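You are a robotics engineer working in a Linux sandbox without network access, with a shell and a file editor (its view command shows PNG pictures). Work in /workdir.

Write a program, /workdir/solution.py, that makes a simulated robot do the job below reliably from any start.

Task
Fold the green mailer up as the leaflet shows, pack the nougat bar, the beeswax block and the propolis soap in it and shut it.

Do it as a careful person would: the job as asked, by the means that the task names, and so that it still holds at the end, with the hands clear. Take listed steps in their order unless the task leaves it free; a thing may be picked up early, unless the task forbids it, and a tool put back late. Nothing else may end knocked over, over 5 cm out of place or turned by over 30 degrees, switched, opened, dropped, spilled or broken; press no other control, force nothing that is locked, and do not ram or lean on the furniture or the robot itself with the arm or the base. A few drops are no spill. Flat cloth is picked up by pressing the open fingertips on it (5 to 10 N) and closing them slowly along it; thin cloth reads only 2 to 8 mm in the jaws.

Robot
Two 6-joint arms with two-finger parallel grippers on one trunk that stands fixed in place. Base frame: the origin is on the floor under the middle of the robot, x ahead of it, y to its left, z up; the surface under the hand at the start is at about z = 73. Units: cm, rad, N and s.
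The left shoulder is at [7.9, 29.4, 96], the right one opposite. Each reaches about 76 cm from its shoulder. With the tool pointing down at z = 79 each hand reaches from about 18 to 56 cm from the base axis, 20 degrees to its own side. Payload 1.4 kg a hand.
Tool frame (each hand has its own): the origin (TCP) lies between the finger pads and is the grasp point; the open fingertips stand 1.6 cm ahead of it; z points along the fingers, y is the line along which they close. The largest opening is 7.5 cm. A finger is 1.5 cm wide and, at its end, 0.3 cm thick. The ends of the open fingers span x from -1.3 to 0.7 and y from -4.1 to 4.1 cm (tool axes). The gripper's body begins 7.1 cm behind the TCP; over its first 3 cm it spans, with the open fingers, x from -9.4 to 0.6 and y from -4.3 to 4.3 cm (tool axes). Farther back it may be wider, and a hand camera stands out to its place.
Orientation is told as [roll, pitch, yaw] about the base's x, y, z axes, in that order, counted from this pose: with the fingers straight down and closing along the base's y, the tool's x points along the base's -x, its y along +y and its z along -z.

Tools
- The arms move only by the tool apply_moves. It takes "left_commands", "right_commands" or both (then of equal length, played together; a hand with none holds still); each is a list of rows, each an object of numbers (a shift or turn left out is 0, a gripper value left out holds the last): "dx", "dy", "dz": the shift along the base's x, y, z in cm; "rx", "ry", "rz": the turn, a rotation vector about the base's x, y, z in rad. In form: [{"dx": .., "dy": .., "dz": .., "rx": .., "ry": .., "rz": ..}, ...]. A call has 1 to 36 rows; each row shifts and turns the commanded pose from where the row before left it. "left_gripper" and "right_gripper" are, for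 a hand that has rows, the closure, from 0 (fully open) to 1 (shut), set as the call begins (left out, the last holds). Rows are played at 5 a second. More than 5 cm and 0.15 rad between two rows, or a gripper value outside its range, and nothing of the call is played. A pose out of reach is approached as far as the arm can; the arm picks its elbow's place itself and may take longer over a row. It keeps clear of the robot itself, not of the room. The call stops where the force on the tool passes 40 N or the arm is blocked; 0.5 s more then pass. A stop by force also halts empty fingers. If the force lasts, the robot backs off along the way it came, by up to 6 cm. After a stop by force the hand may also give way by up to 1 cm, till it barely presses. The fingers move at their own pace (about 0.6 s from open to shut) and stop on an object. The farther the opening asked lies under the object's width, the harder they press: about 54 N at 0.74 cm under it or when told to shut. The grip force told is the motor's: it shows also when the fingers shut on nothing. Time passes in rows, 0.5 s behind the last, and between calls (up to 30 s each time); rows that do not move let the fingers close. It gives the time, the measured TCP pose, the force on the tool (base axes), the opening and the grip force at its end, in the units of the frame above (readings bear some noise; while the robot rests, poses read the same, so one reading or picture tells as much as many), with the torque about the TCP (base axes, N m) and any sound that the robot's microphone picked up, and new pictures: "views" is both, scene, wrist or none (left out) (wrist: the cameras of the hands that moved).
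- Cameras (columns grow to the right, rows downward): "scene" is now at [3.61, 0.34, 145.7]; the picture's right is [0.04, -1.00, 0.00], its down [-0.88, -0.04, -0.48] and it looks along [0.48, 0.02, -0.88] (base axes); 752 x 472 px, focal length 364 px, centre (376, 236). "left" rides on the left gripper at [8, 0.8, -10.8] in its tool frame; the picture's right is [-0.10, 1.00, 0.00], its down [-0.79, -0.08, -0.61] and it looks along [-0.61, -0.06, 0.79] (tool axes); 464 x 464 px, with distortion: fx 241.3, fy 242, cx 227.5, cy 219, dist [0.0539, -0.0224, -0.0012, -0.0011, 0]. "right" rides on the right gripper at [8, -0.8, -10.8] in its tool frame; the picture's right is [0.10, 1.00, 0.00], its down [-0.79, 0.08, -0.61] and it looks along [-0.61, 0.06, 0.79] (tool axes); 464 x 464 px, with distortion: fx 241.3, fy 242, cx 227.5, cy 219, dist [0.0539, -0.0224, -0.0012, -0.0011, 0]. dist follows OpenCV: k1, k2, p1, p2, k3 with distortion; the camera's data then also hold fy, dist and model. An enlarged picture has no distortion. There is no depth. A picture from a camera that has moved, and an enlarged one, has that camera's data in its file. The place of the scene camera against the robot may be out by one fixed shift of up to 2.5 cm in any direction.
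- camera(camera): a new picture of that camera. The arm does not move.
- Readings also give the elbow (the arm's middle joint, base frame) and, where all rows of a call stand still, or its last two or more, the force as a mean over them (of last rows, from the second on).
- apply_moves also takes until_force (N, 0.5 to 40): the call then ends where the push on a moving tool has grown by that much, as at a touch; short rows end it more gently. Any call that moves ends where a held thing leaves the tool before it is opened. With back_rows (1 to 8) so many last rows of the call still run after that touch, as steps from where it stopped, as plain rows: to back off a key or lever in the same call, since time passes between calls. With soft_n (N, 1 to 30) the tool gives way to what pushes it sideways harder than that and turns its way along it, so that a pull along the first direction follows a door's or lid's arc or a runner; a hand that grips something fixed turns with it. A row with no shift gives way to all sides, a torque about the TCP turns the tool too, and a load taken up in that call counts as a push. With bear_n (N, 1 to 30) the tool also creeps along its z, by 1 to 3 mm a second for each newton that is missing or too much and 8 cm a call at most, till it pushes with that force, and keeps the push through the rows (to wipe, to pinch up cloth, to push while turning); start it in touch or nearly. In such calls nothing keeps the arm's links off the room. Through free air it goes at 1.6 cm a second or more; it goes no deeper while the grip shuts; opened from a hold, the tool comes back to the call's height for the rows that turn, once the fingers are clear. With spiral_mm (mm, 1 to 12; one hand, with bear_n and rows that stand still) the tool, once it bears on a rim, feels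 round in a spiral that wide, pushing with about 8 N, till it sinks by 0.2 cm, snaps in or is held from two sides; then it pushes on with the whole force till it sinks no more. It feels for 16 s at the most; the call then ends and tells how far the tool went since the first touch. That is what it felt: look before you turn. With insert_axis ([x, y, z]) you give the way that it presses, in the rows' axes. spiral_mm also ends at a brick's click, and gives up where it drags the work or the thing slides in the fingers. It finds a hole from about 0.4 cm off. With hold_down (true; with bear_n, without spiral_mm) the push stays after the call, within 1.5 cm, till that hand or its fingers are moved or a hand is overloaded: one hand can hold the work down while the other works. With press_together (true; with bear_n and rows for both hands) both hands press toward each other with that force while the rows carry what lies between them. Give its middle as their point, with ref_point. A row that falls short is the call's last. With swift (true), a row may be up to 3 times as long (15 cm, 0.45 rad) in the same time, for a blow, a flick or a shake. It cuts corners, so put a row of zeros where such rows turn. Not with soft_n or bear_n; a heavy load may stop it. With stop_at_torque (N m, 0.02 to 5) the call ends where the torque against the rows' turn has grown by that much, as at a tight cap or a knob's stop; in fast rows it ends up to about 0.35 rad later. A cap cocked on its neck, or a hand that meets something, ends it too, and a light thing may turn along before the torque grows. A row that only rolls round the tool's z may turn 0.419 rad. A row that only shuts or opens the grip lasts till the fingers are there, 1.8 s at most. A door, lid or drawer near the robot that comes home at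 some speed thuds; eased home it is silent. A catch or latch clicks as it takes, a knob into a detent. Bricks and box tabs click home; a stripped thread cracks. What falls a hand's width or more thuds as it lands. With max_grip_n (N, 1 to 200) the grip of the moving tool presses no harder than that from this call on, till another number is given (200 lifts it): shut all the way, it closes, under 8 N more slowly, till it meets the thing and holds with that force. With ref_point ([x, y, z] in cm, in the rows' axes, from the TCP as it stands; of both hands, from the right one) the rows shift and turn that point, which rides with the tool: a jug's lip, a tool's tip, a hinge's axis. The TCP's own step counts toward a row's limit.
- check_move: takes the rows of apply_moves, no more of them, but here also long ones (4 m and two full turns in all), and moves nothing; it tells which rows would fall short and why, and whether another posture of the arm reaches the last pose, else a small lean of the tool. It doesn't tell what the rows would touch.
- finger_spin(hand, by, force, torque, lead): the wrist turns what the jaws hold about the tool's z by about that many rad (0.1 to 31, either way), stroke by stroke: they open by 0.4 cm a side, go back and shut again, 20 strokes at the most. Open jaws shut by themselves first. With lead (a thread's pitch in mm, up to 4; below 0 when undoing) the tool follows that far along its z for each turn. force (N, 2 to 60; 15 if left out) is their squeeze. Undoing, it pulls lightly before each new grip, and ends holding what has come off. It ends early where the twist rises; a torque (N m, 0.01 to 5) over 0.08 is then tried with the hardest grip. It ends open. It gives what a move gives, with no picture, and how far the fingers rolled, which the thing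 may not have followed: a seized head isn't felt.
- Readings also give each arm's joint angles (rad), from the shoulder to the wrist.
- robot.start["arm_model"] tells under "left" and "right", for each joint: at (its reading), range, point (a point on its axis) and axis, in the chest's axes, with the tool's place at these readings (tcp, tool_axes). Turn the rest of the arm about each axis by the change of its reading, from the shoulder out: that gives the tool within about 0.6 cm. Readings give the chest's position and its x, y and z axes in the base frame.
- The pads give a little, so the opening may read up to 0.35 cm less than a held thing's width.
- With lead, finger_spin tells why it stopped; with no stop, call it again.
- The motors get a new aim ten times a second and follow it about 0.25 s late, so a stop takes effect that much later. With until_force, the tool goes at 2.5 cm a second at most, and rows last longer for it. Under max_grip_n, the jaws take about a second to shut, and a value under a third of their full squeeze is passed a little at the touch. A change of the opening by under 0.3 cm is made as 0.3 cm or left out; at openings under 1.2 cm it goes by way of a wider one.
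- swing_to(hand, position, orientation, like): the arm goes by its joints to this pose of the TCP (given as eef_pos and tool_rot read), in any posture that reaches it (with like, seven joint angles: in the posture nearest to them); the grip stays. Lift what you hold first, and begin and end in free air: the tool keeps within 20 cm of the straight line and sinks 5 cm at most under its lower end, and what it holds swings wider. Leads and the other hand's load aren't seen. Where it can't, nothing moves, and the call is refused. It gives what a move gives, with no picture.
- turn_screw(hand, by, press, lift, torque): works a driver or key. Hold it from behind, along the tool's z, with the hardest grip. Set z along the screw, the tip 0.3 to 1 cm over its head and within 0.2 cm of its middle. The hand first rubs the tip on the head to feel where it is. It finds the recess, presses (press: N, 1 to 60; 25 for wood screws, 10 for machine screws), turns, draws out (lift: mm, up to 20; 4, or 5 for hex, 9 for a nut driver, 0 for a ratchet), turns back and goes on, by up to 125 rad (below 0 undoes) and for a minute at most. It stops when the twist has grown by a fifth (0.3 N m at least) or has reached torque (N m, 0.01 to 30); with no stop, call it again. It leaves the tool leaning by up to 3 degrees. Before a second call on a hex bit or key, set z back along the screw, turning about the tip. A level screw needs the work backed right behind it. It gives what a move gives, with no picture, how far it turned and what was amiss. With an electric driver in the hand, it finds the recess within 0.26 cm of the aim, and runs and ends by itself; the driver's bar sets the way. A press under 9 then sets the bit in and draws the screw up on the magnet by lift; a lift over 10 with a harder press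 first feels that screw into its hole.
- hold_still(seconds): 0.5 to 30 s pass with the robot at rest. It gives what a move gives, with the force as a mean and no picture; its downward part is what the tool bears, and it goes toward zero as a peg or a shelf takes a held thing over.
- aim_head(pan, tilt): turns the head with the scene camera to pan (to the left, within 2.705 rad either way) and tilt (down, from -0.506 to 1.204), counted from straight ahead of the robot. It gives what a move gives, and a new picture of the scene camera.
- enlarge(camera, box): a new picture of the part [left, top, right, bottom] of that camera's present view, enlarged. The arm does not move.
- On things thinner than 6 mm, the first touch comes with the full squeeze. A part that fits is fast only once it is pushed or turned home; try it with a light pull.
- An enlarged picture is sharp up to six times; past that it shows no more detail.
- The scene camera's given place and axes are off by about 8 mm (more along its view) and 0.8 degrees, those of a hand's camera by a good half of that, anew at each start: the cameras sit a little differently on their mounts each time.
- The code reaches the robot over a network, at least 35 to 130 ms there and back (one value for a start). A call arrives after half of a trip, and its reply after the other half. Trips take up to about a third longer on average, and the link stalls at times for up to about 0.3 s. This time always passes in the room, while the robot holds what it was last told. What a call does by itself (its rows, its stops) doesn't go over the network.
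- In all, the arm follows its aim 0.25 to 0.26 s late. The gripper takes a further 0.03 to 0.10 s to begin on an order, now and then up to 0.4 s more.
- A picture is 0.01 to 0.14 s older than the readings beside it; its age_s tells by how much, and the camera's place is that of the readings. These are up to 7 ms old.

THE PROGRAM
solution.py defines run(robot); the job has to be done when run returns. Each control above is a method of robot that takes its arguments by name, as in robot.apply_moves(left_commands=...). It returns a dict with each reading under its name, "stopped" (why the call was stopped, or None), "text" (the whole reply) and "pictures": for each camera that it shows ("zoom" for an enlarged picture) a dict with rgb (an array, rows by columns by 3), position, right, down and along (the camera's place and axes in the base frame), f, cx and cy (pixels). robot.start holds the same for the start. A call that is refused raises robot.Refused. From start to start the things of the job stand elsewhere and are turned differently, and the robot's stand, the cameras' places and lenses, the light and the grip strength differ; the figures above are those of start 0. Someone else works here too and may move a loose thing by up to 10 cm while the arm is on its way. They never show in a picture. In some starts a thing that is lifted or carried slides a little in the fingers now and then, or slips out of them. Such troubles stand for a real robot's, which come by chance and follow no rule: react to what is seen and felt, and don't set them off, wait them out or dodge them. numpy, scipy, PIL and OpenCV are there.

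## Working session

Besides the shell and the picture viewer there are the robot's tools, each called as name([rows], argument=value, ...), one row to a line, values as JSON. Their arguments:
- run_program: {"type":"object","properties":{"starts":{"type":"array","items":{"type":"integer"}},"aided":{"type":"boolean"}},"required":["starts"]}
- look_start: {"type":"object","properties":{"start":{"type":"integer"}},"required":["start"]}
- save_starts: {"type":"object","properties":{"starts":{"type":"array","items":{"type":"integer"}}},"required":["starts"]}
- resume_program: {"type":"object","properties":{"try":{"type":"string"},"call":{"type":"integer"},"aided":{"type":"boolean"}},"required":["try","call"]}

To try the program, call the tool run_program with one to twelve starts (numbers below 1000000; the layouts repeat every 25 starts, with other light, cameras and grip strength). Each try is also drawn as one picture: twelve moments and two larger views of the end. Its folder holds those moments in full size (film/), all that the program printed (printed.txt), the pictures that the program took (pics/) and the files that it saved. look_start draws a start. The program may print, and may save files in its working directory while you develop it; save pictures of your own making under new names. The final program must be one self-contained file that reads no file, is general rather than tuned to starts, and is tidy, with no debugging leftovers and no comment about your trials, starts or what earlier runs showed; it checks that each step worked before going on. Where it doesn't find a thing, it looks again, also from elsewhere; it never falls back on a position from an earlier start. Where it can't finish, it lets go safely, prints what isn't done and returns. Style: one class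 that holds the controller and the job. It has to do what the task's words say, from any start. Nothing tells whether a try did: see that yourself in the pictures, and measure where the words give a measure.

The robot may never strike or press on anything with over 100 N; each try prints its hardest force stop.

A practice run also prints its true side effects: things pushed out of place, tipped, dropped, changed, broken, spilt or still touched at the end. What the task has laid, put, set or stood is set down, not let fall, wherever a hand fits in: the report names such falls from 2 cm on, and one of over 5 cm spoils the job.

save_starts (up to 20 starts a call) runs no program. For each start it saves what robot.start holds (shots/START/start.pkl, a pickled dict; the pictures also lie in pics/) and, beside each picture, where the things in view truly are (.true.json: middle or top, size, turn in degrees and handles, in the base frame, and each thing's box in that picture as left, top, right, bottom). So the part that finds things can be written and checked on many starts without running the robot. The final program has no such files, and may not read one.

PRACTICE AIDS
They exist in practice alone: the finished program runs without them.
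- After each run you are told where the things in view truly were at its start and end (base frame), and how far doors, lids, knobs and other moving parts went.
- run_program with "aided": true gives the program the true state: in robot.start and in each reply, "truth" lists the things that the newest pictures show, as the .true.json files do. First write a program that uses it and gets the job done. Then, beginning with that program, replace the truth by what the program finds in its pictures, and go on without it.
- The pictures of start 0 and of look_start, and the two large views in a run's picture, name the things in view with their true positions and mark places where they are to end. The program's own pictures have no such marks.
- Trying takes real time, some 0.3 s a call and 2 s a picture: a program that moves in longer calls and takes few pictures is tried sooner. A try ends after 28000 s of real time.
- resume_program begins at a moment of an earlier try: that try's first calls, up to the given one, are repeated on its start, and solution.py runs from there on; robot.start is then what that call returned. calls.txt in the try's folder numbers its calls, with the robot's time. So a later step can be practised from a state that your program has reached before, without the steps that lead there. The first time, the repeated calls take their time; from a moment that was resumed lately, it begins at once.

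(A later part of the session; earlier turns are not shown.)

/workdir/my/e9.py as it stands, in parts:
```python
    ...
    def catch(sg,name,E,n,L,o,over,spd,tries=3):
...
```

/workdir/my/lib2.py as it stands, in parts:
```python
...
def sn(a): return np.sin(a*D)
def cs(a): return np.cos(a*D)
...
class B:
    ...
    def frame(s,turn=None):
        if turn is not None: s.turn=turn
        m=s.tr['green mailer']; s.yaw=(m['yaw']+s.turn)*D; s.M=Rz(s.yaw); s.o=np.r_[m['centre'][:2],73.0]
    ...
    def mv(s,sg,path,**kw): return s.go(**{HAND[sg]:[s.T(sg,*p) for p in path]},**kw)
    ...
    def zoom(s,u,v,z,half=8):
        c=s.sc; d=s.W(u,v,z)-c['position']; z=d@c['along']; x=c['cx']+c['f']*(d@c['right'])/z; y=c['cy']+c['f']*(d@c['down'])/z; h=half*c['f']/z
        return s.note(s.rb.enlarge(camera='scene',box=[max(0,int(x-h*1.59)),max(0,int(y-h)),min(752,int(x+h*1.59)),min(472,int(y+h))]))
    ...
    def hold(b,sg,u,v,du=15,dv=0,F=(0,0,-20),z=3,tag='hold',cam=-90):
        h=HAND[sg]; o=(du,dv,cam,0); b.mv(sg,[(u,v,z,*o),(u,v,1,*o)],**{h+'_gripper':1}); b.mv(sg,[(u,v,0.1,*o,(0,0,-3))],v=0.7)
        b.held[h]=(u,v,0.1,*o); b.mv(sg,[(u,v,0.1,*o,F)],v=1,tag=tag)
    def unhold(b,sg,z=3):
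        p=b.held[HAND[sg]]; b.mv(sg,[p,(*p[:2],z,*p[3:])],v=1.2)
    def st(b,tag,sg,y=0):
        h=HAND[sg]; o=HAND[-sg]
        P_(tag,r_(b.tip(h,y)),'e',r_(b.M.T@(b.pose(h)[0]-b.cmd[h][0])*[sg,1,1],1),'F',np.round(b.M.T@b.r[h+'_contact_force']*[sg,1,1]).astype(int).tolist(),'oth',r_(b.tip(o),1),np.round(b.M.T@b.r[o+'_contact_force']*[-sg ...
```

```bash
cd /workdir; cat my/am.py; cat my/lib2.py; cat my/steps.py; cat my/e.py; cat my/b.sh; cat my/last.sh
```

```text
AM={'left': {'at': [0.28397, 0.23562, 0.0, 1.5591, 1.34652, 1.57324, 0.28205], 'point': [[6.0, 30.0, -4.09], [7.92, 29.44, 0.0], [7.92, 29.44, 0.0], [13.83, 27.71, 25.67], [38.04, 20.64, 26.08], [41.84, 19.54, 18.69], [38.05, 20.65, 15.15]], 'axis': [[0.0, 0.0, -1.0], [0.2802, 0.9599, 0.0], [0.0, 0.0, 0.0], [0.2802, 0.9599, 0.0], [0.2802, 0.9599, 0.0], [0.96, -0.2802, 0.0005], [-0.0012, -0.0023, 1.0]], 'tcp': [33.67, 20.69, 2.05], 'tool_axes': [[-1.0, 0.002, -0.0012], [0.002, 1.0, 0.0023], [0.0012, 0.0023, -1.0]], 'range': [[-2.58309, 3.01942], [-1.53589, 2.05949], [0.0, 0.0], [0.03491, 3.05433], [-1.53589, 1.53589], [0.03491, 3.10669], [-2.05949, 2.05949]]}, 'right': {'at': [0.75259, 0.26442, 0.0, 1.51215, 1.36066, 1.57289, 0.74962], 'point': [[6.0, -30.0, -4.09], [7.46, -28.63, 0.0], [7.46, -28.63, 0.0], [12.49, -23.92, 25.48], [30.89, -6.68, 26.35], [33.8, -3.96, 18.97], [30.94, -6.66, 15.42]], 'axis': [[0.0, 0.0, 1.0], [-0.6835, 0.7299, 0.0], [0.0, 0.0, 0.0], [-0.6835, 0.7299, 0.0], [-0.6835, 0.7299, 0.0], [-0.7299, -0.6835, -0.0045], [0.0048, 0.0015, -1.0]], 'tcp': [26.6, -6.65, 2.3], 'tool_axes': [[-1.0, -0.0029, -0.0048], [-0.003, 1.0, 0.0015], [0.0048, 0.0015, -1.0]], 'range': [[-2.58309, 3.01942], [-1.53589, 2.05949], [0.0, 0.0], [0.03491, 3.05433], [-1.53589, 1.53589], [0.03491, 3.10669], [-2.05949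, 2.05949]]}}
DQ={'right':[-.31,.07,-1.18,1.51,-.04,-2.72,-.17,0,-.3],'left':[-.08,-.34,.1,-4.98,-2.6,2.2,-1.79,1.17,.07]}
import numpy as np
from scipy.spatial.transform import Rotation as Rot
D=np.pi/180; H=('left','right'); SG={'left':-1,'right':1}; HAND={-1:'left',1:'right'}; J6=[0,1,3,4,5,6]; TIP=1.8; KJ=np.array([25000,35000,35000,1600,1280,1280.])
def sn(a): return np.sin(a*D)
def cs(a): return np.cos(a*D)
def rpy(r,p,y): return Rot.from_euler('xyz',[r,p,y]).as_matrix()@np.diag([-1.,1,-1])
def rv(R): return Rot.from_matrix(R).as_rotvec()
def ex(v): return Rot.from_rotvec(v).as_matrix()
def Rz(a): return ex([0,0,a])
def r_(a,n=2): return np.round(a,n).tolist()
def P_(*a):
    with open('log.txt','a') as f: print(' '.join(map(str,a)).replace(', ',','),file=f)
def ori(du,dv,cam):
    z=-np.array([np.tan(du*D),np.tan(dv*D),1]); z/=np.linalg.norm(z)
    x=np.array([cs(cam),sn(cam),0]); x-=z*(x@z); x/=np.linalg.norm(x)
    return np.array([x,np.cross(z,x),z]).T
def arc(a0,a1,step=12): return np.linspace(a0,a1,max(2,int(abs(a1-a0)/step)+1))
def fk(h,q):
    m=AM[h]; R=np.eye(3); t=np.zeros(3); pts=[];ax=[]
    for k,j in enumerate(J6):
        p=R@m['point'][j]+t; a=R@m['axis'][j]; a/=np.linalg.norm(a); pts.append(p); ax.append(a)
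        Q=ex(a*(q[k]-m['at'][j])); R=Q@R; t=Q@(t-p)+p
    P=R@m['tcp']+t; ax=np.array(ax)
    return P+[0,0,96],R@Rot.from_matrix(np.array(m['tool_axes']).T).as_matrix(),np.c_[np.cross(ax,P-pts),ax].T
def ik(h,P,R,q):
    q=np.array(q,float); W=np.array([1,1,1,15,15,15.])
    for _ in range(25):
        p,r,Jm=fk(h,q); e=np.r_[P-p,rv(R@r.T)]*W; A=Jm*W[:,None]
        if np.abs(e).max()<.01: break
        q+=np.clip(np.linalg.solve(A.T@A+np.eye(6),A.T@e),-.3,.3)
    return q
AB={'front wall':'F','back wall':'B','lid':'L','tuck flap':'T','front ear':'fe','back ear':'be','outer wall':'o','wall top':'t','inner wall':'i','lid wing':'w'}
class B:
    def __init__(s,robot,frame=None):
        s.rb=robot; s.r=robot.start; s.tr={}; s.fresh=set(); s.note(s.r); s.dq={h:np.radians(DQ[h][:6]) for h in H}; s.sh={h:np.array(DQ[h][6:]) for h in H}; s.turn=0; s.cmd={}; s.raw={}; s.held={}; s.nshort=0
        for h in H: s.sync(h)
        s.cam('scene')
        if frame: s.yaw=frame[2]*D; s.M=Rz(s.yaw); s.o=np.r_[frame[:2],73.0]
        else: s.frame()
    def sync(s,h): s.raw[h]=np.array(s.r[h+'_eef_pos'],float), rpy(*s.r[h+'_tool_rot']); s.cmd[h]=s.pose(h)
    def note(s,r):
        if r.get('truth'): s.fresh={t['name'].replace('green mailer ','') for t in r['truth']}
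        for t in r.get('truth') or []: s.tr[t['name'].replace('green mailer ','')]=t
        if 'left_eef_pos' in r: s.r=r
        if 'scene' in r.get('pictures',{}): s.sc=r['pictures']['scene']
        return r
    def q(s,h): return np.array(s.r[h+'_joint angles'])[J6]
    def pose(s,h):
        P,R,_=fk(h,s.q(h)+s.dq[h]); return P+s.sh[h]+s.r[h+'_eef_pos']-fk(h,s.q(h))[0],R
    def frame(s,turn=None):
        if turn is not None: s.turn=turn
        m=s.tr['green mailer']; s.yaw=(m['yaw']+s.turn)*D; s.M=Rz(s.yaw); s.o=np.r_[m['centre'][:2],73.0]
    def W(s,u,v,z): return s.o+s.M@np.array([u,v,z],float)
    def T(s,sg,u,v,z,du=0,dv=0,cam=-90,y=0,F=(0,0,0),x=0.15):
        R=s.M@ori(sg*du,dv,cam if sg>0 else 180-cam); t=R@[x,sg*y,TIP]
        F=s.M@(np.array(F,float)*[sg,1,1])
        return s.W(sg*u,v,z)-t,R,np.r_[F,np.cross(t,F)]
    def tip(s,h,y=0,x=0.15):
        P,R=s.pose(h); return s.M.T@(P+R@[x,SG[h]*y,TIP]-s.o)*[SG[h],1,1]
    def mv(s,sg,path,**kw): return s.go(**{HAND[sg]:[s.T(sg,*p) for p in path]},**kw)
    def grip(s,sg,w,n=3,**kw):
        h=HAND[sg]; return s.go(**{h:s.cmd[h],h+'_gripper':1-w/7.5},n=n,**kw)
    def up(s,sg,z,**kw):
        h=HAND[sg]; P,R=s.cmd[h][:2]; return s.go(**{h:(P+[0,0,z],R)},**kw)
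    def go(s,v=3.0,w=0.13,n=None,tag='',**kw):
        paths={h:kw.pop(h) for h in H if h in kw}
        paths={h:(p if isinstance(p,list) else [p]) for h,p in paths.items()}
        K=max(len(p) for p in paths.values())
        rows={h:[] for h in paths}; cur=dict(s.raw); q={h:s.q(h) for h in paths}
        for k in range(K):
            d={}
            for h,p in paths.items():
                P,R,*F=p[min(k,len(p)-1)]; q[h]=ik(h,P-s.sh[h],R,q[h]); P,R,_=fk(h,q[h]-s.dq[h]+(F[0]@fk(h,q[h])[2]/KJ if F else 0))
                d[h]=(P-cur[h][0],rv(R@cur[h][1].T)); cur[h]=(P,R)
            m=n or max(1,int(np.ceil(max(max(np.linalg.norm(a)/v,np.linalg.norm(b)/w) for a,b in d.values())-.02)))
            for h,(a,b) in d.items():
                rows[h]+=[dict(zip(('dx','dy','dz','rx','ry','rz'),map(float,np.r_[a,b]/m)))]*m
        N=len(next(iter(rows.values()))); views=kw.pop('views',None)
        for i in range(0,N,36):
            a=dict(kw)
            if views and i+36>=N: a['views']=views
            r=s.note(s.rb.apply_moves(**{h+'_commands':rows[h][i:i+36] for h in rows},**a))
            bad=r['stopped'] or 'short by' in r['text']
            if bad: break
        for h in paths:
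            if bad: s.sync(h)
            else: s.raw[h]=cur[h]; s.cmd[h]=paths[h][-1]
        if tag or bad or 'sound' in r['text'] or 'click' in r['text']: s.log(tag,paths,r)
        if 'short by' in r['text']:
            s.nshort+=1
            if s.nshort>2: raise RuntimeError('reach')
        return r
    def log(s,tag,hs,r):
        o=f"[{r.get('t')}] {tag} "
        for h in hs:
            P,R=s.pose(h)
            o+=f"{h[0]}:{r_(s.tip(h))} e{r_(s.M.T@(P-s.cmd[h][0]),1)} F{np.round(s.M.T@s.r[h+'_contact_force']).astype(int).tolist()} w{s.r[h+'_width']:.1f} "
        if r['stopped']: o+=' STOP '+str(r['stopped'])
        for k in r:
            if k not in ('t','text','stopped','truth','pictures','arm_model') and not k.startswith(('left_','right_','chest','head')) and 'allow a turn' not in k and 'mean' not in k and 'stops so' not in k: o+=f' <{k[:12]}={r[k]}>'[:110]
        P_(o, s.ang())
    def A(s,n): return s.tr[n]['now'] if n in s.fresh else np.nan
    def ang(s):
        def ab(n):
            w=n.split(' ',1); return w[0][0].upper()+AB[w[1]] if w[0] in H else AB[n]
        m=s.tr.get('green mailer')
        return ((f"| M{r_(s.M.T@(m['centre']-s.o),1)} {m['yaw']+s.turn-s.yaw/D:.0f} t{m['tilt']} " if m else ''))+' '.join(f"{ab(n)}={t['now']:.0f}"+('' if n in s.fresh else '?') for n,t in sorted(s.tr.items()) if 'now' in t and abs(t['now'])>0.9)
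    def zoom(s,u,v,z,half=8):
        c=s.sc; d=s.W(u,v,z)-c['position']; z=d@c['along']; x=c['cx']+c['f']*(d@c['right'])/z; y=c['cy']+c['f']*(d@c['down'])/z; h=half*c['f']/z
        return s.note(s.rb.enlarge(camera='scene',box=[max(0,int(x-h*1.59)),max(0,int(y-h)),min(752,int(x+h*1.59)),min(472,int(y+h))]))
    def cam(s,c): return s.note(s.rb.camera(camera=c))
    def wz(b,sg,y=0,half=45):
        p=np.array([0,sg*y,1.6])-[8,-0.8*sg,-10.8]; x=227.5+241*(p@[0.1*sg,1,0])/(p@[-.61,.06*sg,.79]); yy=219+242*(p@[-.79,.08*sg,-.61])/(p@[-.61,.06*sg,.79])
        return b.note(b.rb.enlarge(camera=HAND[sg],box=[int(x-half),int(yy-half),int(x+half),int(yy+half)]))
    def hold(b,sg,u,v,du=15,dv=0,F=(0,0,-20),z=3,tag='hold',cam=-90):
        h=HAND[sg]; o=(du,dv,cam,0); b.mv(sg,[(u,v,z,*o),(u,v,1,*o)],**{h+'_gripper':1}); b.mv(sg,[(u,v,0.1,*o,(0,0,-3))],v=0.7)
        b.held[h]=(u,v,0.1,*o); b.mv(sg,[(u,v,0.1,*o,F)],v=1,tag=tag)
    def unhold(b,sg,z=3):
        p=b.held[HAND[sg]]; b.mv(sg,[p,(*p[:2],z,*p[3:])],v=1.2)
    def st(b,tag,sg,y=0):
        h=HAND[sg]; o=HAND[-sg]
        P_(tag,r_(b.tip(h,y)),'e',r_(b.M.T@(b.pose(h)[0]-b.cmd[h][0])*[sg,1,1],1),'F',np.round(b.M.T@b.r[h+'_contact_force']*[sg,1,1]).astype(int).tolist(),'oth',r_(b.tip(o),1),np.round(b.M.T@b.r[o+'_contact_force']*[-sg,1,1]).astype(int).tolist(),b.ang())
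def drag(b,pts,goal,lean=20,dv=-15,N=5):
    def at(z,f=0): return dict(left=b.T(-1,*pts[0],z,lean,dv,-90,0,(0,0,-f)),right=b.T(1,*pts[1],z,lean,dv,-90,0,(0,0,-f)))
    b.go(**at(5),left_gripper=1,right_gripper=1); b.go(**at(1)); b.go(**at(.1,N),v=.6,tag='press')
    a=np.r_[b.o[:2],b.yaw]; g=np.r_[goal[:2],goal[2]*D]; L=[];R=[]
    for t in np.linspace(0,1,9)[1:]:
        x=a+(g-a)*t; b.o[:2]=x[:2]; b.yaw=x[2]; b.M=Rz(x[2]); k=at(.1,N); L.append(k['left']); R.append(k['right'])
    b.go(left=L,right=R,v=1.2,tag='drag'); b.go(**at(0.7),v=0.1); b.go(**at(4),tag='rel')
def toedge(b,sg,u,v,o,sl=2):
    h=HAND[sg]
    def p(d,z,s=0,F=(0,0,0)): return (u+d,v+s,z,*o,F)
    b.mv(sg,[p(0.5,3.0,sl),p(0.5,1.0,sl)],**{h+'_gripper':1-2*abs(o[3])/7.5}); b.mv(sg,[p(0.5,0,sl,(0,0,-2))],v=1)
    b.mv(sg,[p(0,0,-sl*.3,(-3,0,-2)),p(0,0,sl*.2,(-3,0,-2)),p(0,0,0,(-7,0,-2))],v=0.6); b.st('edge',sg,o[3])
def run(robot):
    b=B(robot); b.frame(-90)
    drag(b,((7,0),(3,0)),(38.5,-3,-90)); b.frame(); b.cam('scene')
    A=1; y=-1.5; v=-2.8
    b.hold(-1,0.8,v,35,0,F=(-6,0,-22)); b.frame()
    for N in (13,17):
        toedge(b,A,9.45,v,(8,0,-90,y))
        b.mv(A,[(9.45,v,0,8,0,-90,y,(-N,0,-1))],v=1); b.st('load',A,y)
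        for a in (6,12,20,30,42,55,70):
            b.mv(A,[(4.65+4.8*cs(a),v,4.8*sn(a),8+a*.3,0,-90,y,(-np.interp(a,[6,25],[N,12]),0,0))],v=.6); b.st(a,A,y)
            if b.A('front wall')<a/3: break
        b.zoom(3,0,0,10)
        b.mv(A,[(4.65+4.8*cs(a),v,4.8*sn(a)+.3,8+a*.3,0,-90,y),(11,v,4,20,0,-90,y)],v=1); b.st('rel',A,y)
        if b.A('front wall')>8: break
cd /workdir; cat my/am.py my/lib2.py my/steps.py my/e.py > solution.py; python -m py_compile solution.py
d=$(ls -d /workdir/runs/* | tail -1); echo $d; cut -c1-230 $d/log.txt | head -70; tail -1 $d/calls.txt | cut -c1-100
python /workdir/my/mont.py ${1:-2} ${2:-600} 0.7 $(ls $d/pics/*zoom.png | tail -${3:-6})
```

View /workdir/start0/pics/000_scene.png

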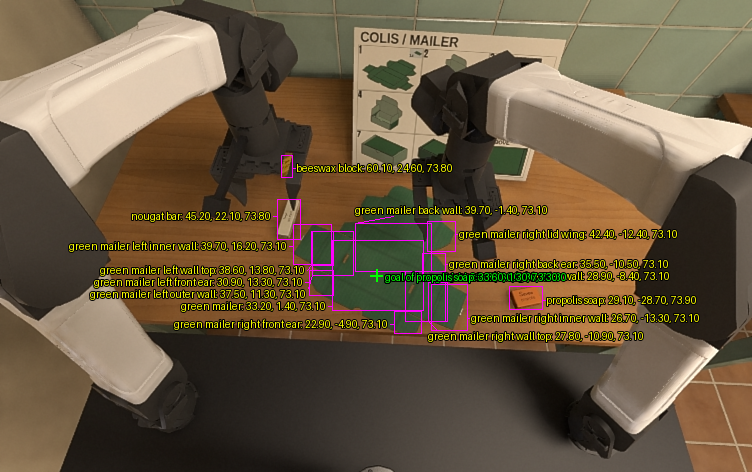

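View /workdir/my/leaf.png

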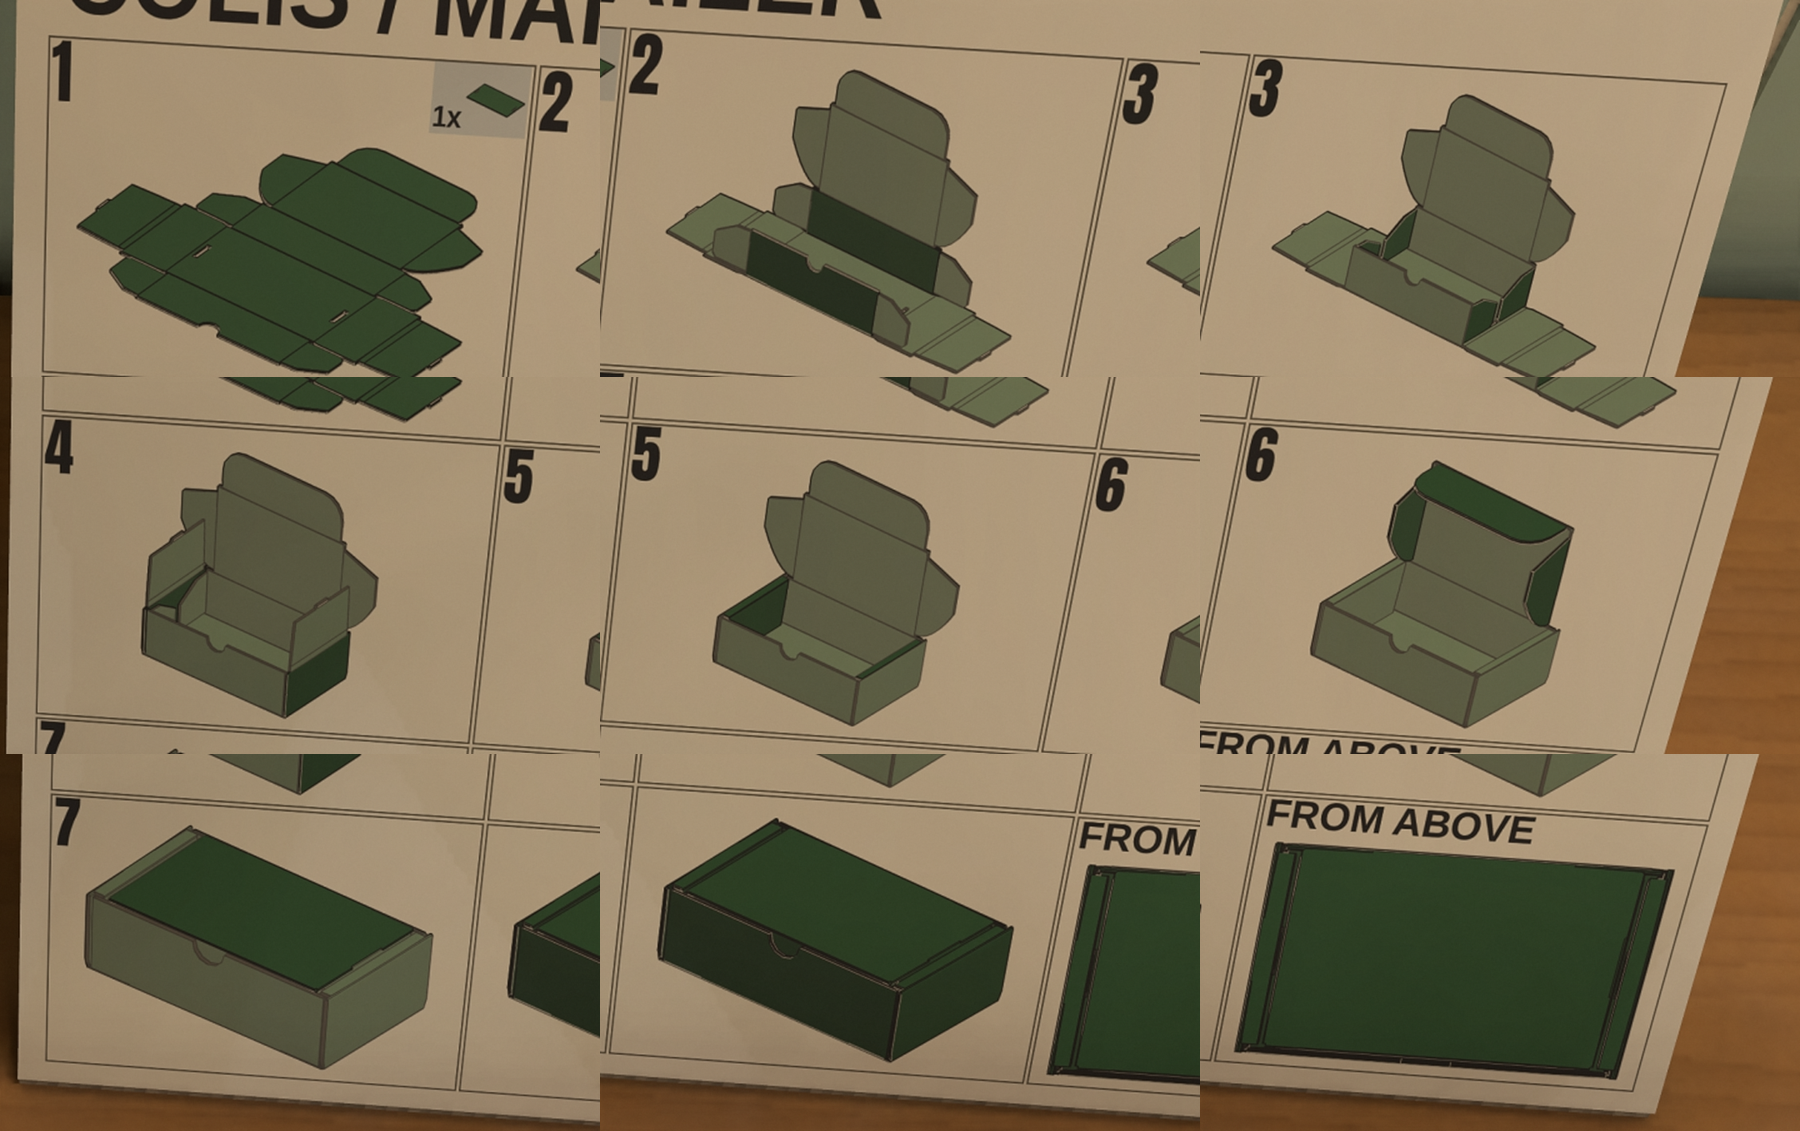

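```bash
cd /workdir; cat runs/037_start15/log.txt | cut -c1-250; cat runs/036_start15/log.txt | cut -c1-220 | head -50; cat my/geo.py; cat my/v2.py; cat my/v3.py; cat my/v4.py
```

```text
[7.0] press l:[7.12,-0.15,0.28] e[-0.1,-0.1,0.2] F[-1,0,10] w0.0 r:[3.34,-0.1,0.25] e[0.3,-0.1,0.2] F[0,2,6] w0.0  | M[0.0,0.0,0.1] 0 t0 
[9.2] drag l:[6.88,1.89,0.37] e[0.1,1.8,0.3] F[0,6,3] w0.0 r:[3.23,1.47,0.29] e[0.2,1.4,0.2] F[1,3,6] w0.0  | M[0.3,2.5,0.2] -7 t0 
[13.5] rel l:[6.98,-0.07,3.66] e[0.0,-0.1,-0.3] F[1,1,-1] w0.0 r:[3.1,0.15,3.97] e[0.1,0.1,-0.0] F[0,1,-2] w0.0  | M[0.2,1.2,0.2] -7 t0 
[17.2] hold l:[0.92,-3.03,0.03] e[-0.1,-0.2,-0.1] F[-10,-2,27] w0.0  | M[0.0,0.0,0.1] 0 t0 
edge [7.26,-2.11,0.4] e [-2.0,0.7,0.5] F [-1,2,-2] oth [0.9,-3.0,0.0] [8,-1,26] | M[0.1,0.0,0.1] 0 t0 
load [5.04,-1.84,1.06] e [-4.0,0.9,1.3] F [-2,4,-2] oth [0.9,-3.0,0.0] [8,-1,26] | M[0.1,0.0,0.1] 0 t0 
6 [4.88,-1.95,1.74] e [-4.1,0.8,1.4] F [-1,2,0] oth [0.9,-3.0,0.0] [9,-1,26] | M[0.1,0.0,0.1] 0 t0 
rel [11.02,-2.75,4.08] e [0.0,0.0,0.1] F [-1,4,-1] oth [0.9,-3.0,0.0] [8,-1,27] | M[0.1,0.0,0.1] 0 t0 
edge [7.14,-2.22,0.38] e [-2.1,0.5,0.5] F [2,-2,0] oth [0.9,-3.0,0.0] [8,0,26] | M[0.1,0.0,0.1] 0 t0 
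load [3.53,-1.63,1.57] e [-5.4,1.1,1.8] F [2,-2,0] oth [0.9,-3.0,0.0] [8,0,26] | M[0.1,0.0,0.1] 0 t0 
6 [3.56,-1.77,2.25] e [-5.3,1.0,2.0] F [-2,4,-1] oth [0.9,-3.0,0.0] [8,0,26] | M[0.1,0.0,0.1] 0 t0 
rel [11.05,-2.67,4.04] e [0.0,0.1,0.0] F [-1,2,0] oth [0.9,-3.0,0.0] [9,0,26] | M[0.1,0.0,0.1] 0 t0 
[6.9] press l:[7.06,0.07,0.05] e[-0.1,0.1,0.0] F[0,6,-1] w0.0 r:[2.98,0.22,0.44] e[-0.0,0.2,0.4] F[2,-1,4] w0.0  | M[-0.1,-0.0,0.1] 0 t0 
[9.7] drag l:[4.96,5.11,3.33] e[0.0,0.0,0.0] F[-4,-5,4] w0.0 r:[2.77,2.01,0.45] e[0.0,0.0,0.0] F[1,0,2] w0.0  STOP stopped in row 8 (left hand): the force on the tool passed its limit at 47 N (the readings are from after
[23.2] rel l:[7.06,-0.12,3.85] e[-0.0,-0.1,-0.1] F[0,1,-2] w0.0 r:[2.84,-0.07,4.01] e[-0.2,-0.1,0.0] F[0,1,-1] w0.0  <stops so far=1,the hardest at 47 N> | M[0.2,3.3,0.2] -12 t0 
[26.4] hold l:[6.86,-2.68,0.28] e[0.5,-0.0,1.5] F[-3,3,20] w0.0  <stops so far=1,the hardest at 47 N> | M[0.0,0.0,0.2] 0 t0 
edge [9.1,-2.62,0.23]
up [8.94,-2.62,2.4] | M[-0.1,-0.0,0.8] 0 t8 B=8 F=3 Lo=1
lean [9.2,-2.52,1.07] | M[0.0,0.0,0.4] 0 t3 B=3 F=3 Lo=1
under [8.69,-2.69,0.24] | M[-0.4,0.0,0.2] 0 t0 F=1
[39.9] hold l:[0.67,-3.03,0.44] e[0.6,-0.0,1.6] F[-6,2,16] w0.0  <stops so far=1,the hardest at 47 N> | M[-1.5,-0.3,0.1] -1 t0 
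45 [7.16,-2.93,3.01] [-0.3,-0.1,0.0] [-1.0,2.0,-3.0] | M[-1.5,-0.3,0.1] -1 t0 
60 [6.51,-3.01,3.62] [-0.1,-0.2,0.0] [0.0,1.0,-3.0] | M[-1.5,-0.3,0.1] -1 t0 
75 [5.51,-2.92,4.0] [-0.2,-0.1,0.0] [0.0,-2.0,0.0] | M[-1.5,-0.3,0.1] -1 t0 
90 [4.47,-2.85,4.26] [-0.3,-0.0,0.2] [2.0,-2.0,0.0] | M[-1.5,-0.3,0.1] -1 t0 
105 [3.56,-2.78,4.22] [-0.2,0.0,0.3] [2.0,-2.0,0.0] | M[-1.5,-0.3,0.1] -1 t0 
120 [2.65,-2.9,3.78] [-0.2,-0.1,0.2] [1.0,-3.0,1.0] | M[-1.5,-0.3,0.1] -1 t0 
135 [1.84,-2.87,3.07] [-0.2,-0.1,0.1] [2.0,-2.0,1.0] | M[-1.5,-0.3,0.1] -1 t0 
148 [1.71,-3.0,2.48] [0.2,-0.2,0.1] [8.0,-1.0,5.0] | M[-1.5,-0.3,0.1] -1 t0 
160 [1.76,-3.22,1.7] [0.6,-0.4,0.1] [9.0,-0.0,8.0] | M[-1.5,-0.3,0.1] -1 t0 
[50.2] rel r:[8.64,-2.83,8.15] e[-0.1,-0.0,-0.0] F[0,-1,-1] w4.0  <stops so far=1,the hardest at 47 N> | M[-1.5,-0.3,0.1] -1 t0 
import numpy as np, cv2
from scipy.spatial.transform import Rotation as Rot
def ex(v): return Rot.from_rotvec(v).as_matrix()
def mirror(p): return p+[(-x,y) for x,y in p[::-1]]
# flat outline, right half, from the notch round to the middle of the flap
HALF=[(0,-8.35),(.55,-8.5),(.95,-8.9),(1.1,-9.45),(8,-9.45),(8,-9.3),(9.8,-9.2),(12.3,-7.7),(12.3,-5.25),(11.95,-4.9),(8.3,-4.9),(8.3,-4.7),(13.12,-4.8),(13.12,-4.4),(13.82,-4.4),(18.45,-4.1),
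(18.45,4.1),(13.82,4.4),(13.12,4.4),(13.12,4.8),(8.3,4.7),(8.3,4.9),(11.95,4.9),(12.3,5.25),(12.3,7.7),(9.8,9.2),(8,9.3),(8,9.45),(7.3,9.45),(7.3,9.65),(7.8,9.72),(8.4,10.05),(9.2,10.7),(10.2,11.95),(11.16,13.65),(11.16,16.6),(7.3,17.95),(7.3,18.42),(6.8,18.42),(6.8,20.4),(6.55,21.4),(6,22.1),(5.3,22.5),(4.5,22.65),(0,22.65)]
OUT=np.array(HALF+[(-x,y) for x,y in HALF[-2:0:-1]])
def project(c,X,dp=np.zeros(6)):
    A=ex(dp[3:])@np.array([c['right'],c['down'],c['along']]).T
    q=(X-c['position']-dp[:3])@A; xy=q[:,:2]/q[:,2:]
    if 'dist' in c:
        k=c['dist']; r2=(xy**2).sum(1,keepdims=True); x,y=xy[:,:1],xy[:,1:]
        xy=xy*(1+k[0]*r2+k[1]*r2**2)+np.c_[2*k[2]*x*y+k[3]*(r2+2*x*x),k[2]*(r2+2*y*y)+2*k[3]*x*y]
    return xy*[c['f'],c.get('fy',c['f'])]+[c['cx'],c['cy']],q[:,2]
import pickle,sys,numpy as np,cv2
sys.path.insert(0,'my'); from geo import *
from scipy.ndimage import map_coordinates as mc
from scipy.optimize import least_squares
np.set_printoptions(precision=2,suppress=True,linewidth=200)
def green(rgb):
    a=cv2.GaussianBlur(rgb.astype(np.float32),(0,0),0.8); return (a[...,1]-a[...,0])/(a.sum(2)+30)
def samples(poly,step=0.35):
    P=[];N=[]
    for a,b in zip(poly,np.roll(poly,-1,0)):
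        L=np.linalg.norm(b-a); n=max(1,int(L/step)); t=(b-a)/L
        if L<0.5: continue
        for k in range(n): P.append(a+(b-a)*(k+.5)/n); N.append([t[1],-t[0]])
    return np.array(P),np.array(N)
P2,N2=samples(OUT)
def match(g,c,X,Tn,Nn,dp,R):
    p,z=project(c,X,dp); t=project(c,X+0.1*Tn,dp)[0]-p; n=np.c_[t[:,1],-t[:,0]]; n/=np.linalg.norm(n,axis=1,keepdims=True)+1e-9
    n*=np.sign(((project(c,X+0.1*Nn,dp)[0]-p)*n).sum(1))[:,None]
    d=X-c['position']; d/=np.linalg.norm(d,axis=1,keepdims=True)
    ok=(d@c['along']>0.55)&(p>4).all(1)&(p<np.array(g.shape[::-1])-5).all(1)
    s=np.arange(-R-4,R+4.1,0.5); q=p[:,None]+s[None,:,None]*n[:,None]
    v=mc(g,[q[...,1]-.5,q[...,0]-.5],order=1,cval=0)
    ins,out=v[:,:-16],v[:,16:]; sc=np.clip(v[:,6:-10],0,1)-np.clip(v[:,10:-6],0,1)
    sc=np.where((ins>0.07)&(out<-0.05),sc*(1-0.4*np.abs(s[8:-8])/R),0); k=sc.argmax(1); ok&=sc.max(1)>0.03
    return ok,p+s[8:-8][k][:,None]*n,n
def fit(c,M,o):
    g=green(c['rgb']); X=np.c_[P2,0*P2[:,0]]@M.T+o; Nn=np.c_[N2,0*P2[:,0]]@M.T; Tn=np.cross([0,0,1],Nn); dp=np.zeros(6)
    for R in (24,14,8,4,3):
        ok,q,n=match(g,c,X,Tn,Nn,dp,R)
        f=lambda x:np.r_[((project(c,X[ok],x)[0]-q[ok])*n[ok]).sum(1),x/[2,2,2,.1,.1,.1]]
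        r=least_squares(f,dp,loss='soft_l1',f_scale=R/6); dp=r.x
    return dp,ok,r.fun[:-6],(X[ok],q[ok],n[ok])
if __name__=='__main__':
  d=pickle.load(open(sys.argv[1],'rb'))
  tr={t['name']:t for t in d['truth']}; m=tr['green mailer']; M=ex([0,0,np.radians(m['yaw'])]); o=np.r_[m['centre'][:2],73.2]
  res=[[] for _ in P2]
  for e in d['out']:
    c=e['pic']; dp,ok,r,mt=fit(c,M,o); e['dp']=dp; e['mt']=mt
    R=Rot.from_euler('xyz',e['tool_rot']).as_matrix()@np.diag([-1.,1,-1]); tip=e['eef_pos']+R@[0,0,1.6]
    dt=dp[:3]+ex(dp[3:])@(tip-c['position'])+c['position']-tip
    print(e['h'][0],str(e['p']).replace(' ','').ljust(22),ok.sum(),'%.2f'%np.std(r),'tip',dt,'rot tool',np.round(np.degrees(R.T@dp[3:]),1),'base',np.round(np.degrees(dp[3:]),1))
  c=d['zoom']; print(fit(c,M,o)[0])
  pickle.dump(d,open(sys.argv[1].replace('cal.pkl','cal2.pkl'),'wb'))
import pickle,sys,numpy as np,cv2
sys.path.insert(0,'my'); from v2 import *
J6=[0,1,3,4,5,6]
def fk(m,q):
    R=np.eye(3); t=np.zeros(3); pts=[];ax=[]
    for k,j in enumerate(J6):
        p=R@m['point'][j]+t; a=R@m['axis'][j]; a/=np.linalg.norm(a); pts.append(p); ax.append(a)
        Q=ex(a*(q[k]-m['at'][j])); R=Q@R; t=Q@(t-p)+p
    return R@m['tcp']+t+[0,0,96],R@np.array(m['tool_axes']).T,np.array(pts)+[0,0,96],np.array(ax)
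for fn in sys.argv[1:]:
 d=pickle.load(open(fn,'rb'))
 for h in ('right','left'):
    E=[e for e in d['out'] if e['h']==h]; m=d['am'][h]
    for e in E:
        e['q']=np.array(e['joint angles'])[J6]; P,R,pts,ax=fk(m,e['q']); e['P'],e['R']=P,R; e['tip']=P+R@[0,0,1.6]
        e['tau']=np.cross(ax,P+R@[-3,0,-12]-pts)[:,2]*-1/30
    def true(e,x):
        P,R,_,_=fk(m,e['q']+x[:6]+x[12:18]*e['tau']); return P+x[18:21],R
    def DP(e,x):
        P,R=true(e,x); c=e['pic']['position']; Q=R@e['R'].T
        return np.r_[P+Q@(c-e['P'])+R@x[6:9]-c,Rot.from_matrix(ex(R@x[9:12])@Q).as_rotvec()]
    b=[.07]*6+[.4]*3+[.008]*3
    for name,pri in (('offs',b+[1e-5]*6+[1e-3]*3),('sag ',b+[.03]*6+[1e-3]*3),('base',b+[1e-5]*6+[.7]*3),('both',b+[.03]*6+[.7]*3)):
        f=lambda x:np.r_[np.concatenate([((project(e['pic'],e['mt'][0],DP(e,x))[0]-e['mt'][1])*e['mt'][2]).sum(1) for e in E])/10,x/pri]
        r=least_squares(f,np.zeros(21),x_scale=pri); x=r.x; err=[];tp=[]
        for e in E:
            c=e['pic']['position']; t=lambda dp:dp[:3]+ex(dp[3:])@(e['tip']-c)
            err.append(t(e['dp'])-t(DP(e,x))); P,R=true(e,x); tp.append(P+R@[0,0,1.6]-e['tip'])
        px=project(e['pic'],np.array([e['tip']+e['R']@[.6,0,0]]),np.r_[e['R']@x[6:9],e['R']@x[9:12]])[0][0]
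        print(h[0],name,'%.2f'%(10*np.std(r.fun[:-21])),'dq',np.degrees(x[:6]).round(2).tolist(),'mt',x[6:9],'sag',np.degrees(x[13:17]).round(1),x[18:],'res',np.std(err,0),'tip',np.mean(tp,0),px.round(1))
import pickle,sys,numpy as np,cv2
sys.path.insert(0,'my'); from v2 import *
d=pickle.load(open(sys.argv[1],'rb'))
tr={t['name']:t for t in d['truth']}; m=tr['green mailer']; M=ex([0,0,np.radians(m['yaw'])]); o=np.r_[m['centre'][:2],73.2]
X=np.c_[P2,0*P2[:,0]]@M.T+o; Nn=np.c_[N2,0*P2[:,0]]@M.T; Tn=np.cross([0,0,1],Nn)
def coarse(g,c):
    gb=cv2.GaussianBlur(np.where(g>0.06,1.,np.where(g<-0.05,-1.,0)),(0,0),3); best=(-1e9,None)
    d=X-c['position']; vis=d@c['along']>0.55*np.linalg.norm(d,axis=1)
    for roll in (-.07,-.035,0,.035,.07):
        dp=np.r_[0,0,0,roll*c['along']]; p=project(c,X[vis],dp)[0]; n=project(c,(X+.1*Nn)[vis],dp)[0]-p; n/=np.linalg.norm(n,axis=1,keepdims=True)
        S=np.mgrid[-60:61:3,-60:61:3].reshape(2,-1).T; f=lambda q:mc(gb,[q[...,1],q[...,0]],order=0)
        sc=(np.maximum(f(p-5*n+S[:,None]),0)*np.maximum(-f(p+5*n+S[:,None]),0)).sum(1); k=sc.argmax()
        if sc[k]>best[0]: best=(sc[k],dp+np.r_[0,0,0,(S[k,1]*c['right']-S[k,0]*c['down'])/c['f']*.85])
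    return best[1]
for e in d['out']:
    c=e['pic']; g=green(c['rgb']); dp=coarse(g,c)
    for R in (20,14,8,4,3):
        ok,q,n=match(g,c,X,Tn,Nn,dp,R)
        r=least_squares(lambda x:np.r_[((project(c,X[ok],x)[0]-q[ok])*n[ok]).sum(1),x/[2,2,2,.1,.1,.1]],dp,loss='soft_l1',f_scale=R/6); dp=r.x
    e['dp']=dp; e['mt']=(X[ok],q[ok],n[ok]); print(e['h'][0],ok.sum(),'%.2f'%np.std(r.fun[:-6]),np.round(np.degrees(dp[3:]),1),end=';')
print(); pickle.dump(d,open(sys.argv[1].replace('cal.pkl','cal2.pkl'),'wb'))
```

```bash
cd /workdir; ls runs/036_start15 runs/033_start10; for f in runs/036_start15/*.py runs/033_start10/*.py; do echo $f; sed -n '/^def drag\|^def run\|^def catch/,$p' $f | head -50; done; cat runs/033_start10/log.txt | cut -c1-160 | head -24; cat runs/037_start15/calls.txt | cut -c1-110 | head -14
```

```text
runs/033_start10:
calls.txt
film
film.png
log.txt
pics
printed.txt
solution.py

runs/036_start15:
calls.txt
film
film.png
log.txt
pics
printed.txt
solution.py
runs/036_start15/solution.py
def drag(b,pts,goal,lean=20,p=0.0):
    "pts: work-frame (u,v) mirrored for left,right; goal (x,y,yaw of work frame)"
    def at(z): return dict(left=b.T(-1,*pts[0],z,lean),right=b.T(1,*pts[1],z,lean))
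    b.go(**at(5),left_gripper=1,right_gripper=1); b.go(**at(1)); b.go(**at(p),v=.6,tag='press')
    a=np.r_[b.o[:2],b.yaw]; g=np.r_[goal[:2],goal[2]*D]; L=[];R=[]
    for t in np.linspace(0,1,9)[1:]:
        x=a+(g-a)*t; b.o[:2]=x[:2]; b.yaw=x[2]; b.M=Rz(x[2]); k=at(p); L.append(k['left']); R.append(k['right'])
    b.go(left=L,right=R,v=1.2,tag='drag'); b.go(**at(0.9),v=0.1); b.go(**at(4),tag='rel')
def catch(b,sg,u,v,o,over=2.3,top=2.6,pz=0.1,sl=2):
    h=HAND[sg]
    def p(d,z,s=0): return (u+d,v+s,z,*o)
    b.mv(sg,[p(0.5,3.0,sl),p(0.5,1.0,sl)],**{h+'_gripper':1-2*abs(o[3])/7.5}); b.mv(sg,[p(0.5,pz,sl)],v=1)
    b.mv(sg,[p(-0.9,pz,-sl*.3),p(-0.9,pz,sl*.2),p(-over,pz)],v=0.6); P_('edge',r_(b.tip(h,o[3])))
    b.mv(sg,[p(-over,top)],v=1.3); P_('up',r_(b.tip(h,o[3])),b.ang())
def run(robot):
    b=B(robot); b.frame(-90)
    drag(b,((7,0),(3,0)),(38.5,-4,-90)); b.frame()
    b.hold(-1,7,-2.5,15,0,p=1.2); b.frame()
    A=1; y=-2; v=-2.8
    catch(b,A,9.45,v,(8,0,-90,y))
    b.mv(A,[(7.3,v,2.7,30,0,-90,y),(7.8,v,2.5,55,0,-90,y)],v=1); P_('lean',r_(b.tip('right',y)),b.ang()); b.zoom(6,0,0,10)
    b.mv(A,[(7.2,v,1.3,55,0,-90,y)],v=0.7); P_('under',r_(b.tip('right',y)),b.ang()); b.zoom(6,0,0,10)
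    b.unhold(-1,2.5); b.hold(-1,0.8,v,30,0,p=1.2,z=3); b.zoom(3,0,0,10)
    for a in (45,60,75,90,105,120,135,148,160):
        r=3.8; b.mv(A,[(4.65+r*cs(a)+.1*sn(a),v,0.3+r*sn(a),np.interp(a,[45,90],[55,30]),0,-90,y)],v=1); P_(a,r_(b.tip('right',y)),r_(b.M.T@(b.pose('right')[0]-b.cmd['right'][0]),1),r_(b.M.T@b.r['right_contact_force'],0),b.ang())
    b.zoom(0,0,0,10)
    b.mv(A,[(4.65+r*cs(a)+.1*sn(a),v,0.3+r*sn(a),30,0,-90,y) for a,r in ((130,3.8),(100,4),(70,4.5),(50,6),(50,9))],v=1.5,tag='rel'); b.zoom(0,0,0,14)
runs/033_start10/solution.py
def run(robot):
    b=B(robot)
    def trial(sg,name,E,nn,o,over,top=1.6,pz=0.1,sl=2,more=0,**kw):
        b.frame(); h=HAND[sg]; E=np.array(E,float); nn=np.array(nn,float); t=np.array([-nn[1],nn[0]])
        def p(d,z,s=0): return (*(E+nn*d+t*s),z,*o)
        def m(): q=b.tip(h,*o[3:]); return f'({(q[:2]-E)@nn:.2f},{(q[:2]-E)@t:.1f},{q[2]:.2f}|{b.A(name):.1f},{b.A("back wall"):.1f})'
        b.mv(sg,[p(0.4,2.0,sl),p(0.4,1.0,sl),p(0.4,pz,sl)],v=1,**{h+'_gripper':1-2*abs(o[3])/7.5}); L=''
        b.mv(sg,[p(-0.9,pz,-sl*.3),p(-0.9,pz,sl*.2),p(-over,pz)],v=0.6); L+=m()
        b.mv(sg,[p(-over-more,top)],**kw); L+=m()
        M=b.ang()[:22]
        a=b.A(name); b.mv(sg,[p(0.3,top),p(1.2,top+0.3)],v=1.5); P_(o[:3],over,kw,L,f'{b.A(name):.1f}',M); return b.A(name)>5
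    b.go(left=b.T(-1,8,2,7,30,10,-45),right=b.T(1,8,-8,7,10))
    b.hold(-1,-2,7,35,0,p=1.2,cam=-45); b.mv(1,[(4,-10,4,0,-5,0,2)]); b.cam('scene')
    for k,(o,x) in enumerate((((0,-8,0),.15),((10,-6,20),.6),((0,-14,0),.15))):
        for over,v in ((1.5,.5),(2.2,.5),(1.5,2.5),(2.2,2.5)):
            if trial(1,'front wall',(3,-9.45),(0,-1),(*o,2,x),over,top=2.5,v=v): return
    b.unhold(-1); b.hold(-1,-1,2.5,35,10,p=1.2,cam=-30)
    for k,(o,x) in enumerate((((0,-8,0),.15),((10,-6,20),.6))):
        for over,top in ((1.5,2),(2.2,2),(1.5,4.5),(2.2,4.5)):
            if trial(1,'front wall',(3,-9.45),(0,-1),(*o,2,x),over,top=top,more=top*.3,n=1): return
[15.2] hold l:[-2.3,6.87,0.26] e[0.9,0.2,1.4] F[-5,3,16] w0.0  | M[0.0,0.0,0.2] 0 t0 
(0,-8,0) 1.5 {'v': 0.5} (-0.22,0.6,0.37|0.0,-0.0)(-0.88,0.0,2.65|1.3,0.0) 1.3 | M[0.0,0.0,0.2] 0 t
(0,-8,0) 2.2 {'v': 0.5} (-0.32,0.8,0.41|1.3,-0.0)(-0.52,0.8,2.54|2.2,8.2) 1.0 | M[0.0,0.1,0.8] 0 t
(0,-8,0) 1.5 {'v': 2.5} (-0.26,0.7,0.40|0.9,0.0)(-0.41,0.7,2.48|2.1,7.7) 1.1 | M[0.0,0.1,0.8] 0 t
(0,-8,0) 2.2 {'v': 2.5} (-0.34,0.3,0.36|0.9,-0.0)(-0.50,0.3,2.50|2.1,7.8) 1.1 | M[0.0,0.1,0.8] 0 t
(10,-6,20) 1.5 {'v': 0.5} (-0.25,1.0,0.31|1.1,0.0)(-1.04,-0.1,2.53|1.3,0.0) 1.3 | M[0.1,-0.0,0.2] 0 
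(10,-6,20) 2.2 {'v': 0.5} (-0.28,1.1,0.27|0.7,-0.0)(-0.47,0.9,2.35|1.9,7.2) 1.2 | M[0.0,0.1,0.7] 0 t
(10,-6,20) 1.5 {'v': 2.5} (-0.12,1.1,0.31|1.2,0.0)(-0.90,0.2,2.69|1.3,-0.0) 1.3 | M[0.0,0.0,0.2] 0 t
(10,-6,20) 2.2 {'v': 2.5} (-0.33,0.8,0.35|1.1,0.0)(-0.47,0.7,2.37|2.0,7.4) 1.2 | M[0.0,0.1,0.8] 0 t
(0,-14,0) 1.5 {'v': 0.5} (0.11,1.4,0.43|1.2,0.0)(-0.98,0.1,2.52|1.2,-0.0) 1.2 | M[0.0,0.0,0.2] -1 
(0,-14,0) 2.2 {'v': 0.5} (-0.34,0.9,0.45|1.2,0.2)(-0.46,0.9,2.42|2.0,7.6) 1.1 | M[0.0,0.0,0.8] 0 t
(0,-14,0) 1.5 {'v': 2.5} (-0.14,1.3,0.44|1.1,0.0)(-0.40,0.8,2.45|2.0,7.5) 1.1 | M[0.0,0.0,0.8] 0 t
(0,-14,0) 2.2 {'v': 2.5} (-0.22,1.0,0.39|1.1,0.0)(-0.45,0.9,2.31|1.8,7.1) 1.2 | M[0.0,0.0,0.7] 0 t
[100.8] hold l:[-1.13,2.43,0.25] e[0.7,0.1,1.4] F[-5,3,15] w0.0  | M[0.0,0.0,0.1] 0 t0 F=1
(0,-8,0) 1.5 {'n': 1} (-0.24,0.7,0.40|1.1,0.0)(-1.43,-0.1,1.99|0.1,0.1) 0.1 | M[0.0,0.0,0.1] 0 t
(0,-8,0) 2.2 {'n': 1} (-0.34,0.7,0.38|-0.0,0.1)(-2.07,-0.0,2.14|0.0,0.1) 0.0 | M[0.0,0.0,0.1] 0 t
(0,-8,0) 1.5 {'n': 1} (-0.29,0.7,0.38|-0.0,0.1)(-2.48,-0.3,4.20|0.1,0.0) 0.1 | M[0.0,0.0,0.1] 0 t
[124.4]  r:[2.81,-4.76,3.23] e[0.0,0.0,0.0] F[-1,-1,-1] w4.0  <right hand o=row 1 (row 1: the arm would meet the other arm; short by 1.8 cm and 0.0 rad)> | M[0.
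(0,-8,0) 2.2 {'n': 1} (-0.37,0.3,0.37|-0.0,0.0)(-2.70,-0.2,3.00|-0.0,0.1) -0.0 | M[0.1,0.1,0.1] 1 t
(10,-6,20) 1.5 {'n': 1} (-0.03,1.8,0.23|-0.0,0.1)(-1.87,0.2,1.63|1.4,0.1) 1.4 | M[0.0,0.0,0.1] 0 t
(10,-6,20) 2.2 {'n': 1} (-0.05,1.8,0.25|0.1,0.1)(-2.42,0.2,1.72|0.6,0.0) 0.6 | M[0.0,0.1,0.1] 0 t
(10,-6,20) 1.5 {'n': 1} (-0.01,1.7,0.27|0.6,0.0)(-2.75,0.0,4.46|0.7,0.0) 0.7 | M[0.0,0.0,0.1] 0 t
(10,-6,20) 2.2 {'n': 1} (-0.07,1.9,0.24|-0.0,0.0)(-3.42,-0.3,4.41|0.8,0.0) 0.8 | M[0.0,0.0,0.1] 0 t
1 0.1 s camera
2 1.9 s apply_moves
3 1.9 s camera
4 4.9 s apply_moves
5 5.8 s apply_moves
6 7.0 s apply_moves
7 9.2 s apply_moves
8 12.5 s apply_moves
9 13.5 s apply_moves
10 13.5 s camera
11 15.1 s apply_moves
12 16.1 s apply_moves
13 17.2 s apply_moves
14 18.6 s apply_moves
```

```bash
cd /workdir
python - <<'E'
import re
s=open('my/steps.py').read()
s=s[:s.index('def toedge')]
s+='''def catch(b,sg,u,v,o,over=2.3,pz=-0.1,sl=2):
    h=HAND[sg]
    def p(d,z,s=0): return (u+d,v+s,z,*o)
    b.mv(sg,[p(0.5,3.0,sl),p(0.5,1.0,sl)],**{h+'_gripper':1-2*abs(o[3])/7.5}); b.mv(sg,[p(0.5,pz,sl)],v=1)
    b.mv(sg,[p(-0.9,pz,-sl*.3),p(-0.9,pz,sl*.2),p(-over,pz)],v=0.6); b.st('edge',sg,o[3])
def wallp(a,r,v,du,k=0,u0=4.65):
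    f=k*(0.47*a+5)*D/r; g=min(a,140)
    return (u0+r*cs(a)+.15*sn(a),v,0.08+r*sn(a)-.15*cs(a),du,0,-90,0,(-f*sn(g),0,f*cs(g)))
'''
open('my/steps.py','w').write(s)
E
cat > my/e.py <<'E'
def run(robot):
    b=B(robot); b.frame(-90)
    A=1; y=-1.5; v=-2.8
    b.hold(-A,7,v,20,0,F=(-3,0,-18)); b.frame()
    catch(b,A,9.45,v,(8,0,-90,y))
    P=lambda a,r=11.8:(-4.65+r*cs(a),v,r*sn(a),8,0,-90,y)
    for a in (12,30,42,52): b.mv(A,[P(a)],v=1.2); b.st(a,A,y)
    b.mv(A,[P(35),P(24),P(20,16)],v=1.5); b.st('rel',A,y); b.zoom(3,0,0,12)
    if b.A('back wall')<8: return
    b.mv(A,[(11,v,2,55),(7.3,v,1.0,55)],right_gripper=1); b.st('under',A)
    b.unhold(-A,3); b.hold(-A,0,v,25,0,F=(-5,0,-24),z=3.5); b.zoom(3,0,0,12)
    for a in (45,70,90,110,128,142,150):
        b.mv(A,[wallp(a,3.8,v,np.interp(a,[45,110],[55,40]),50)],v=1); b.st(a,A)
    b.zoom(0,0,0,10)
    b.mv(A,[wallp(a,r,v,40) for a,r in ((130,3.8),(100,3.8),(70,4),(50,6),(50,9))],v=1.5); b.st('rel',A); b.zoom(0,0,0,14)
E
bash my/b.sh
```

```text
(no output)
```

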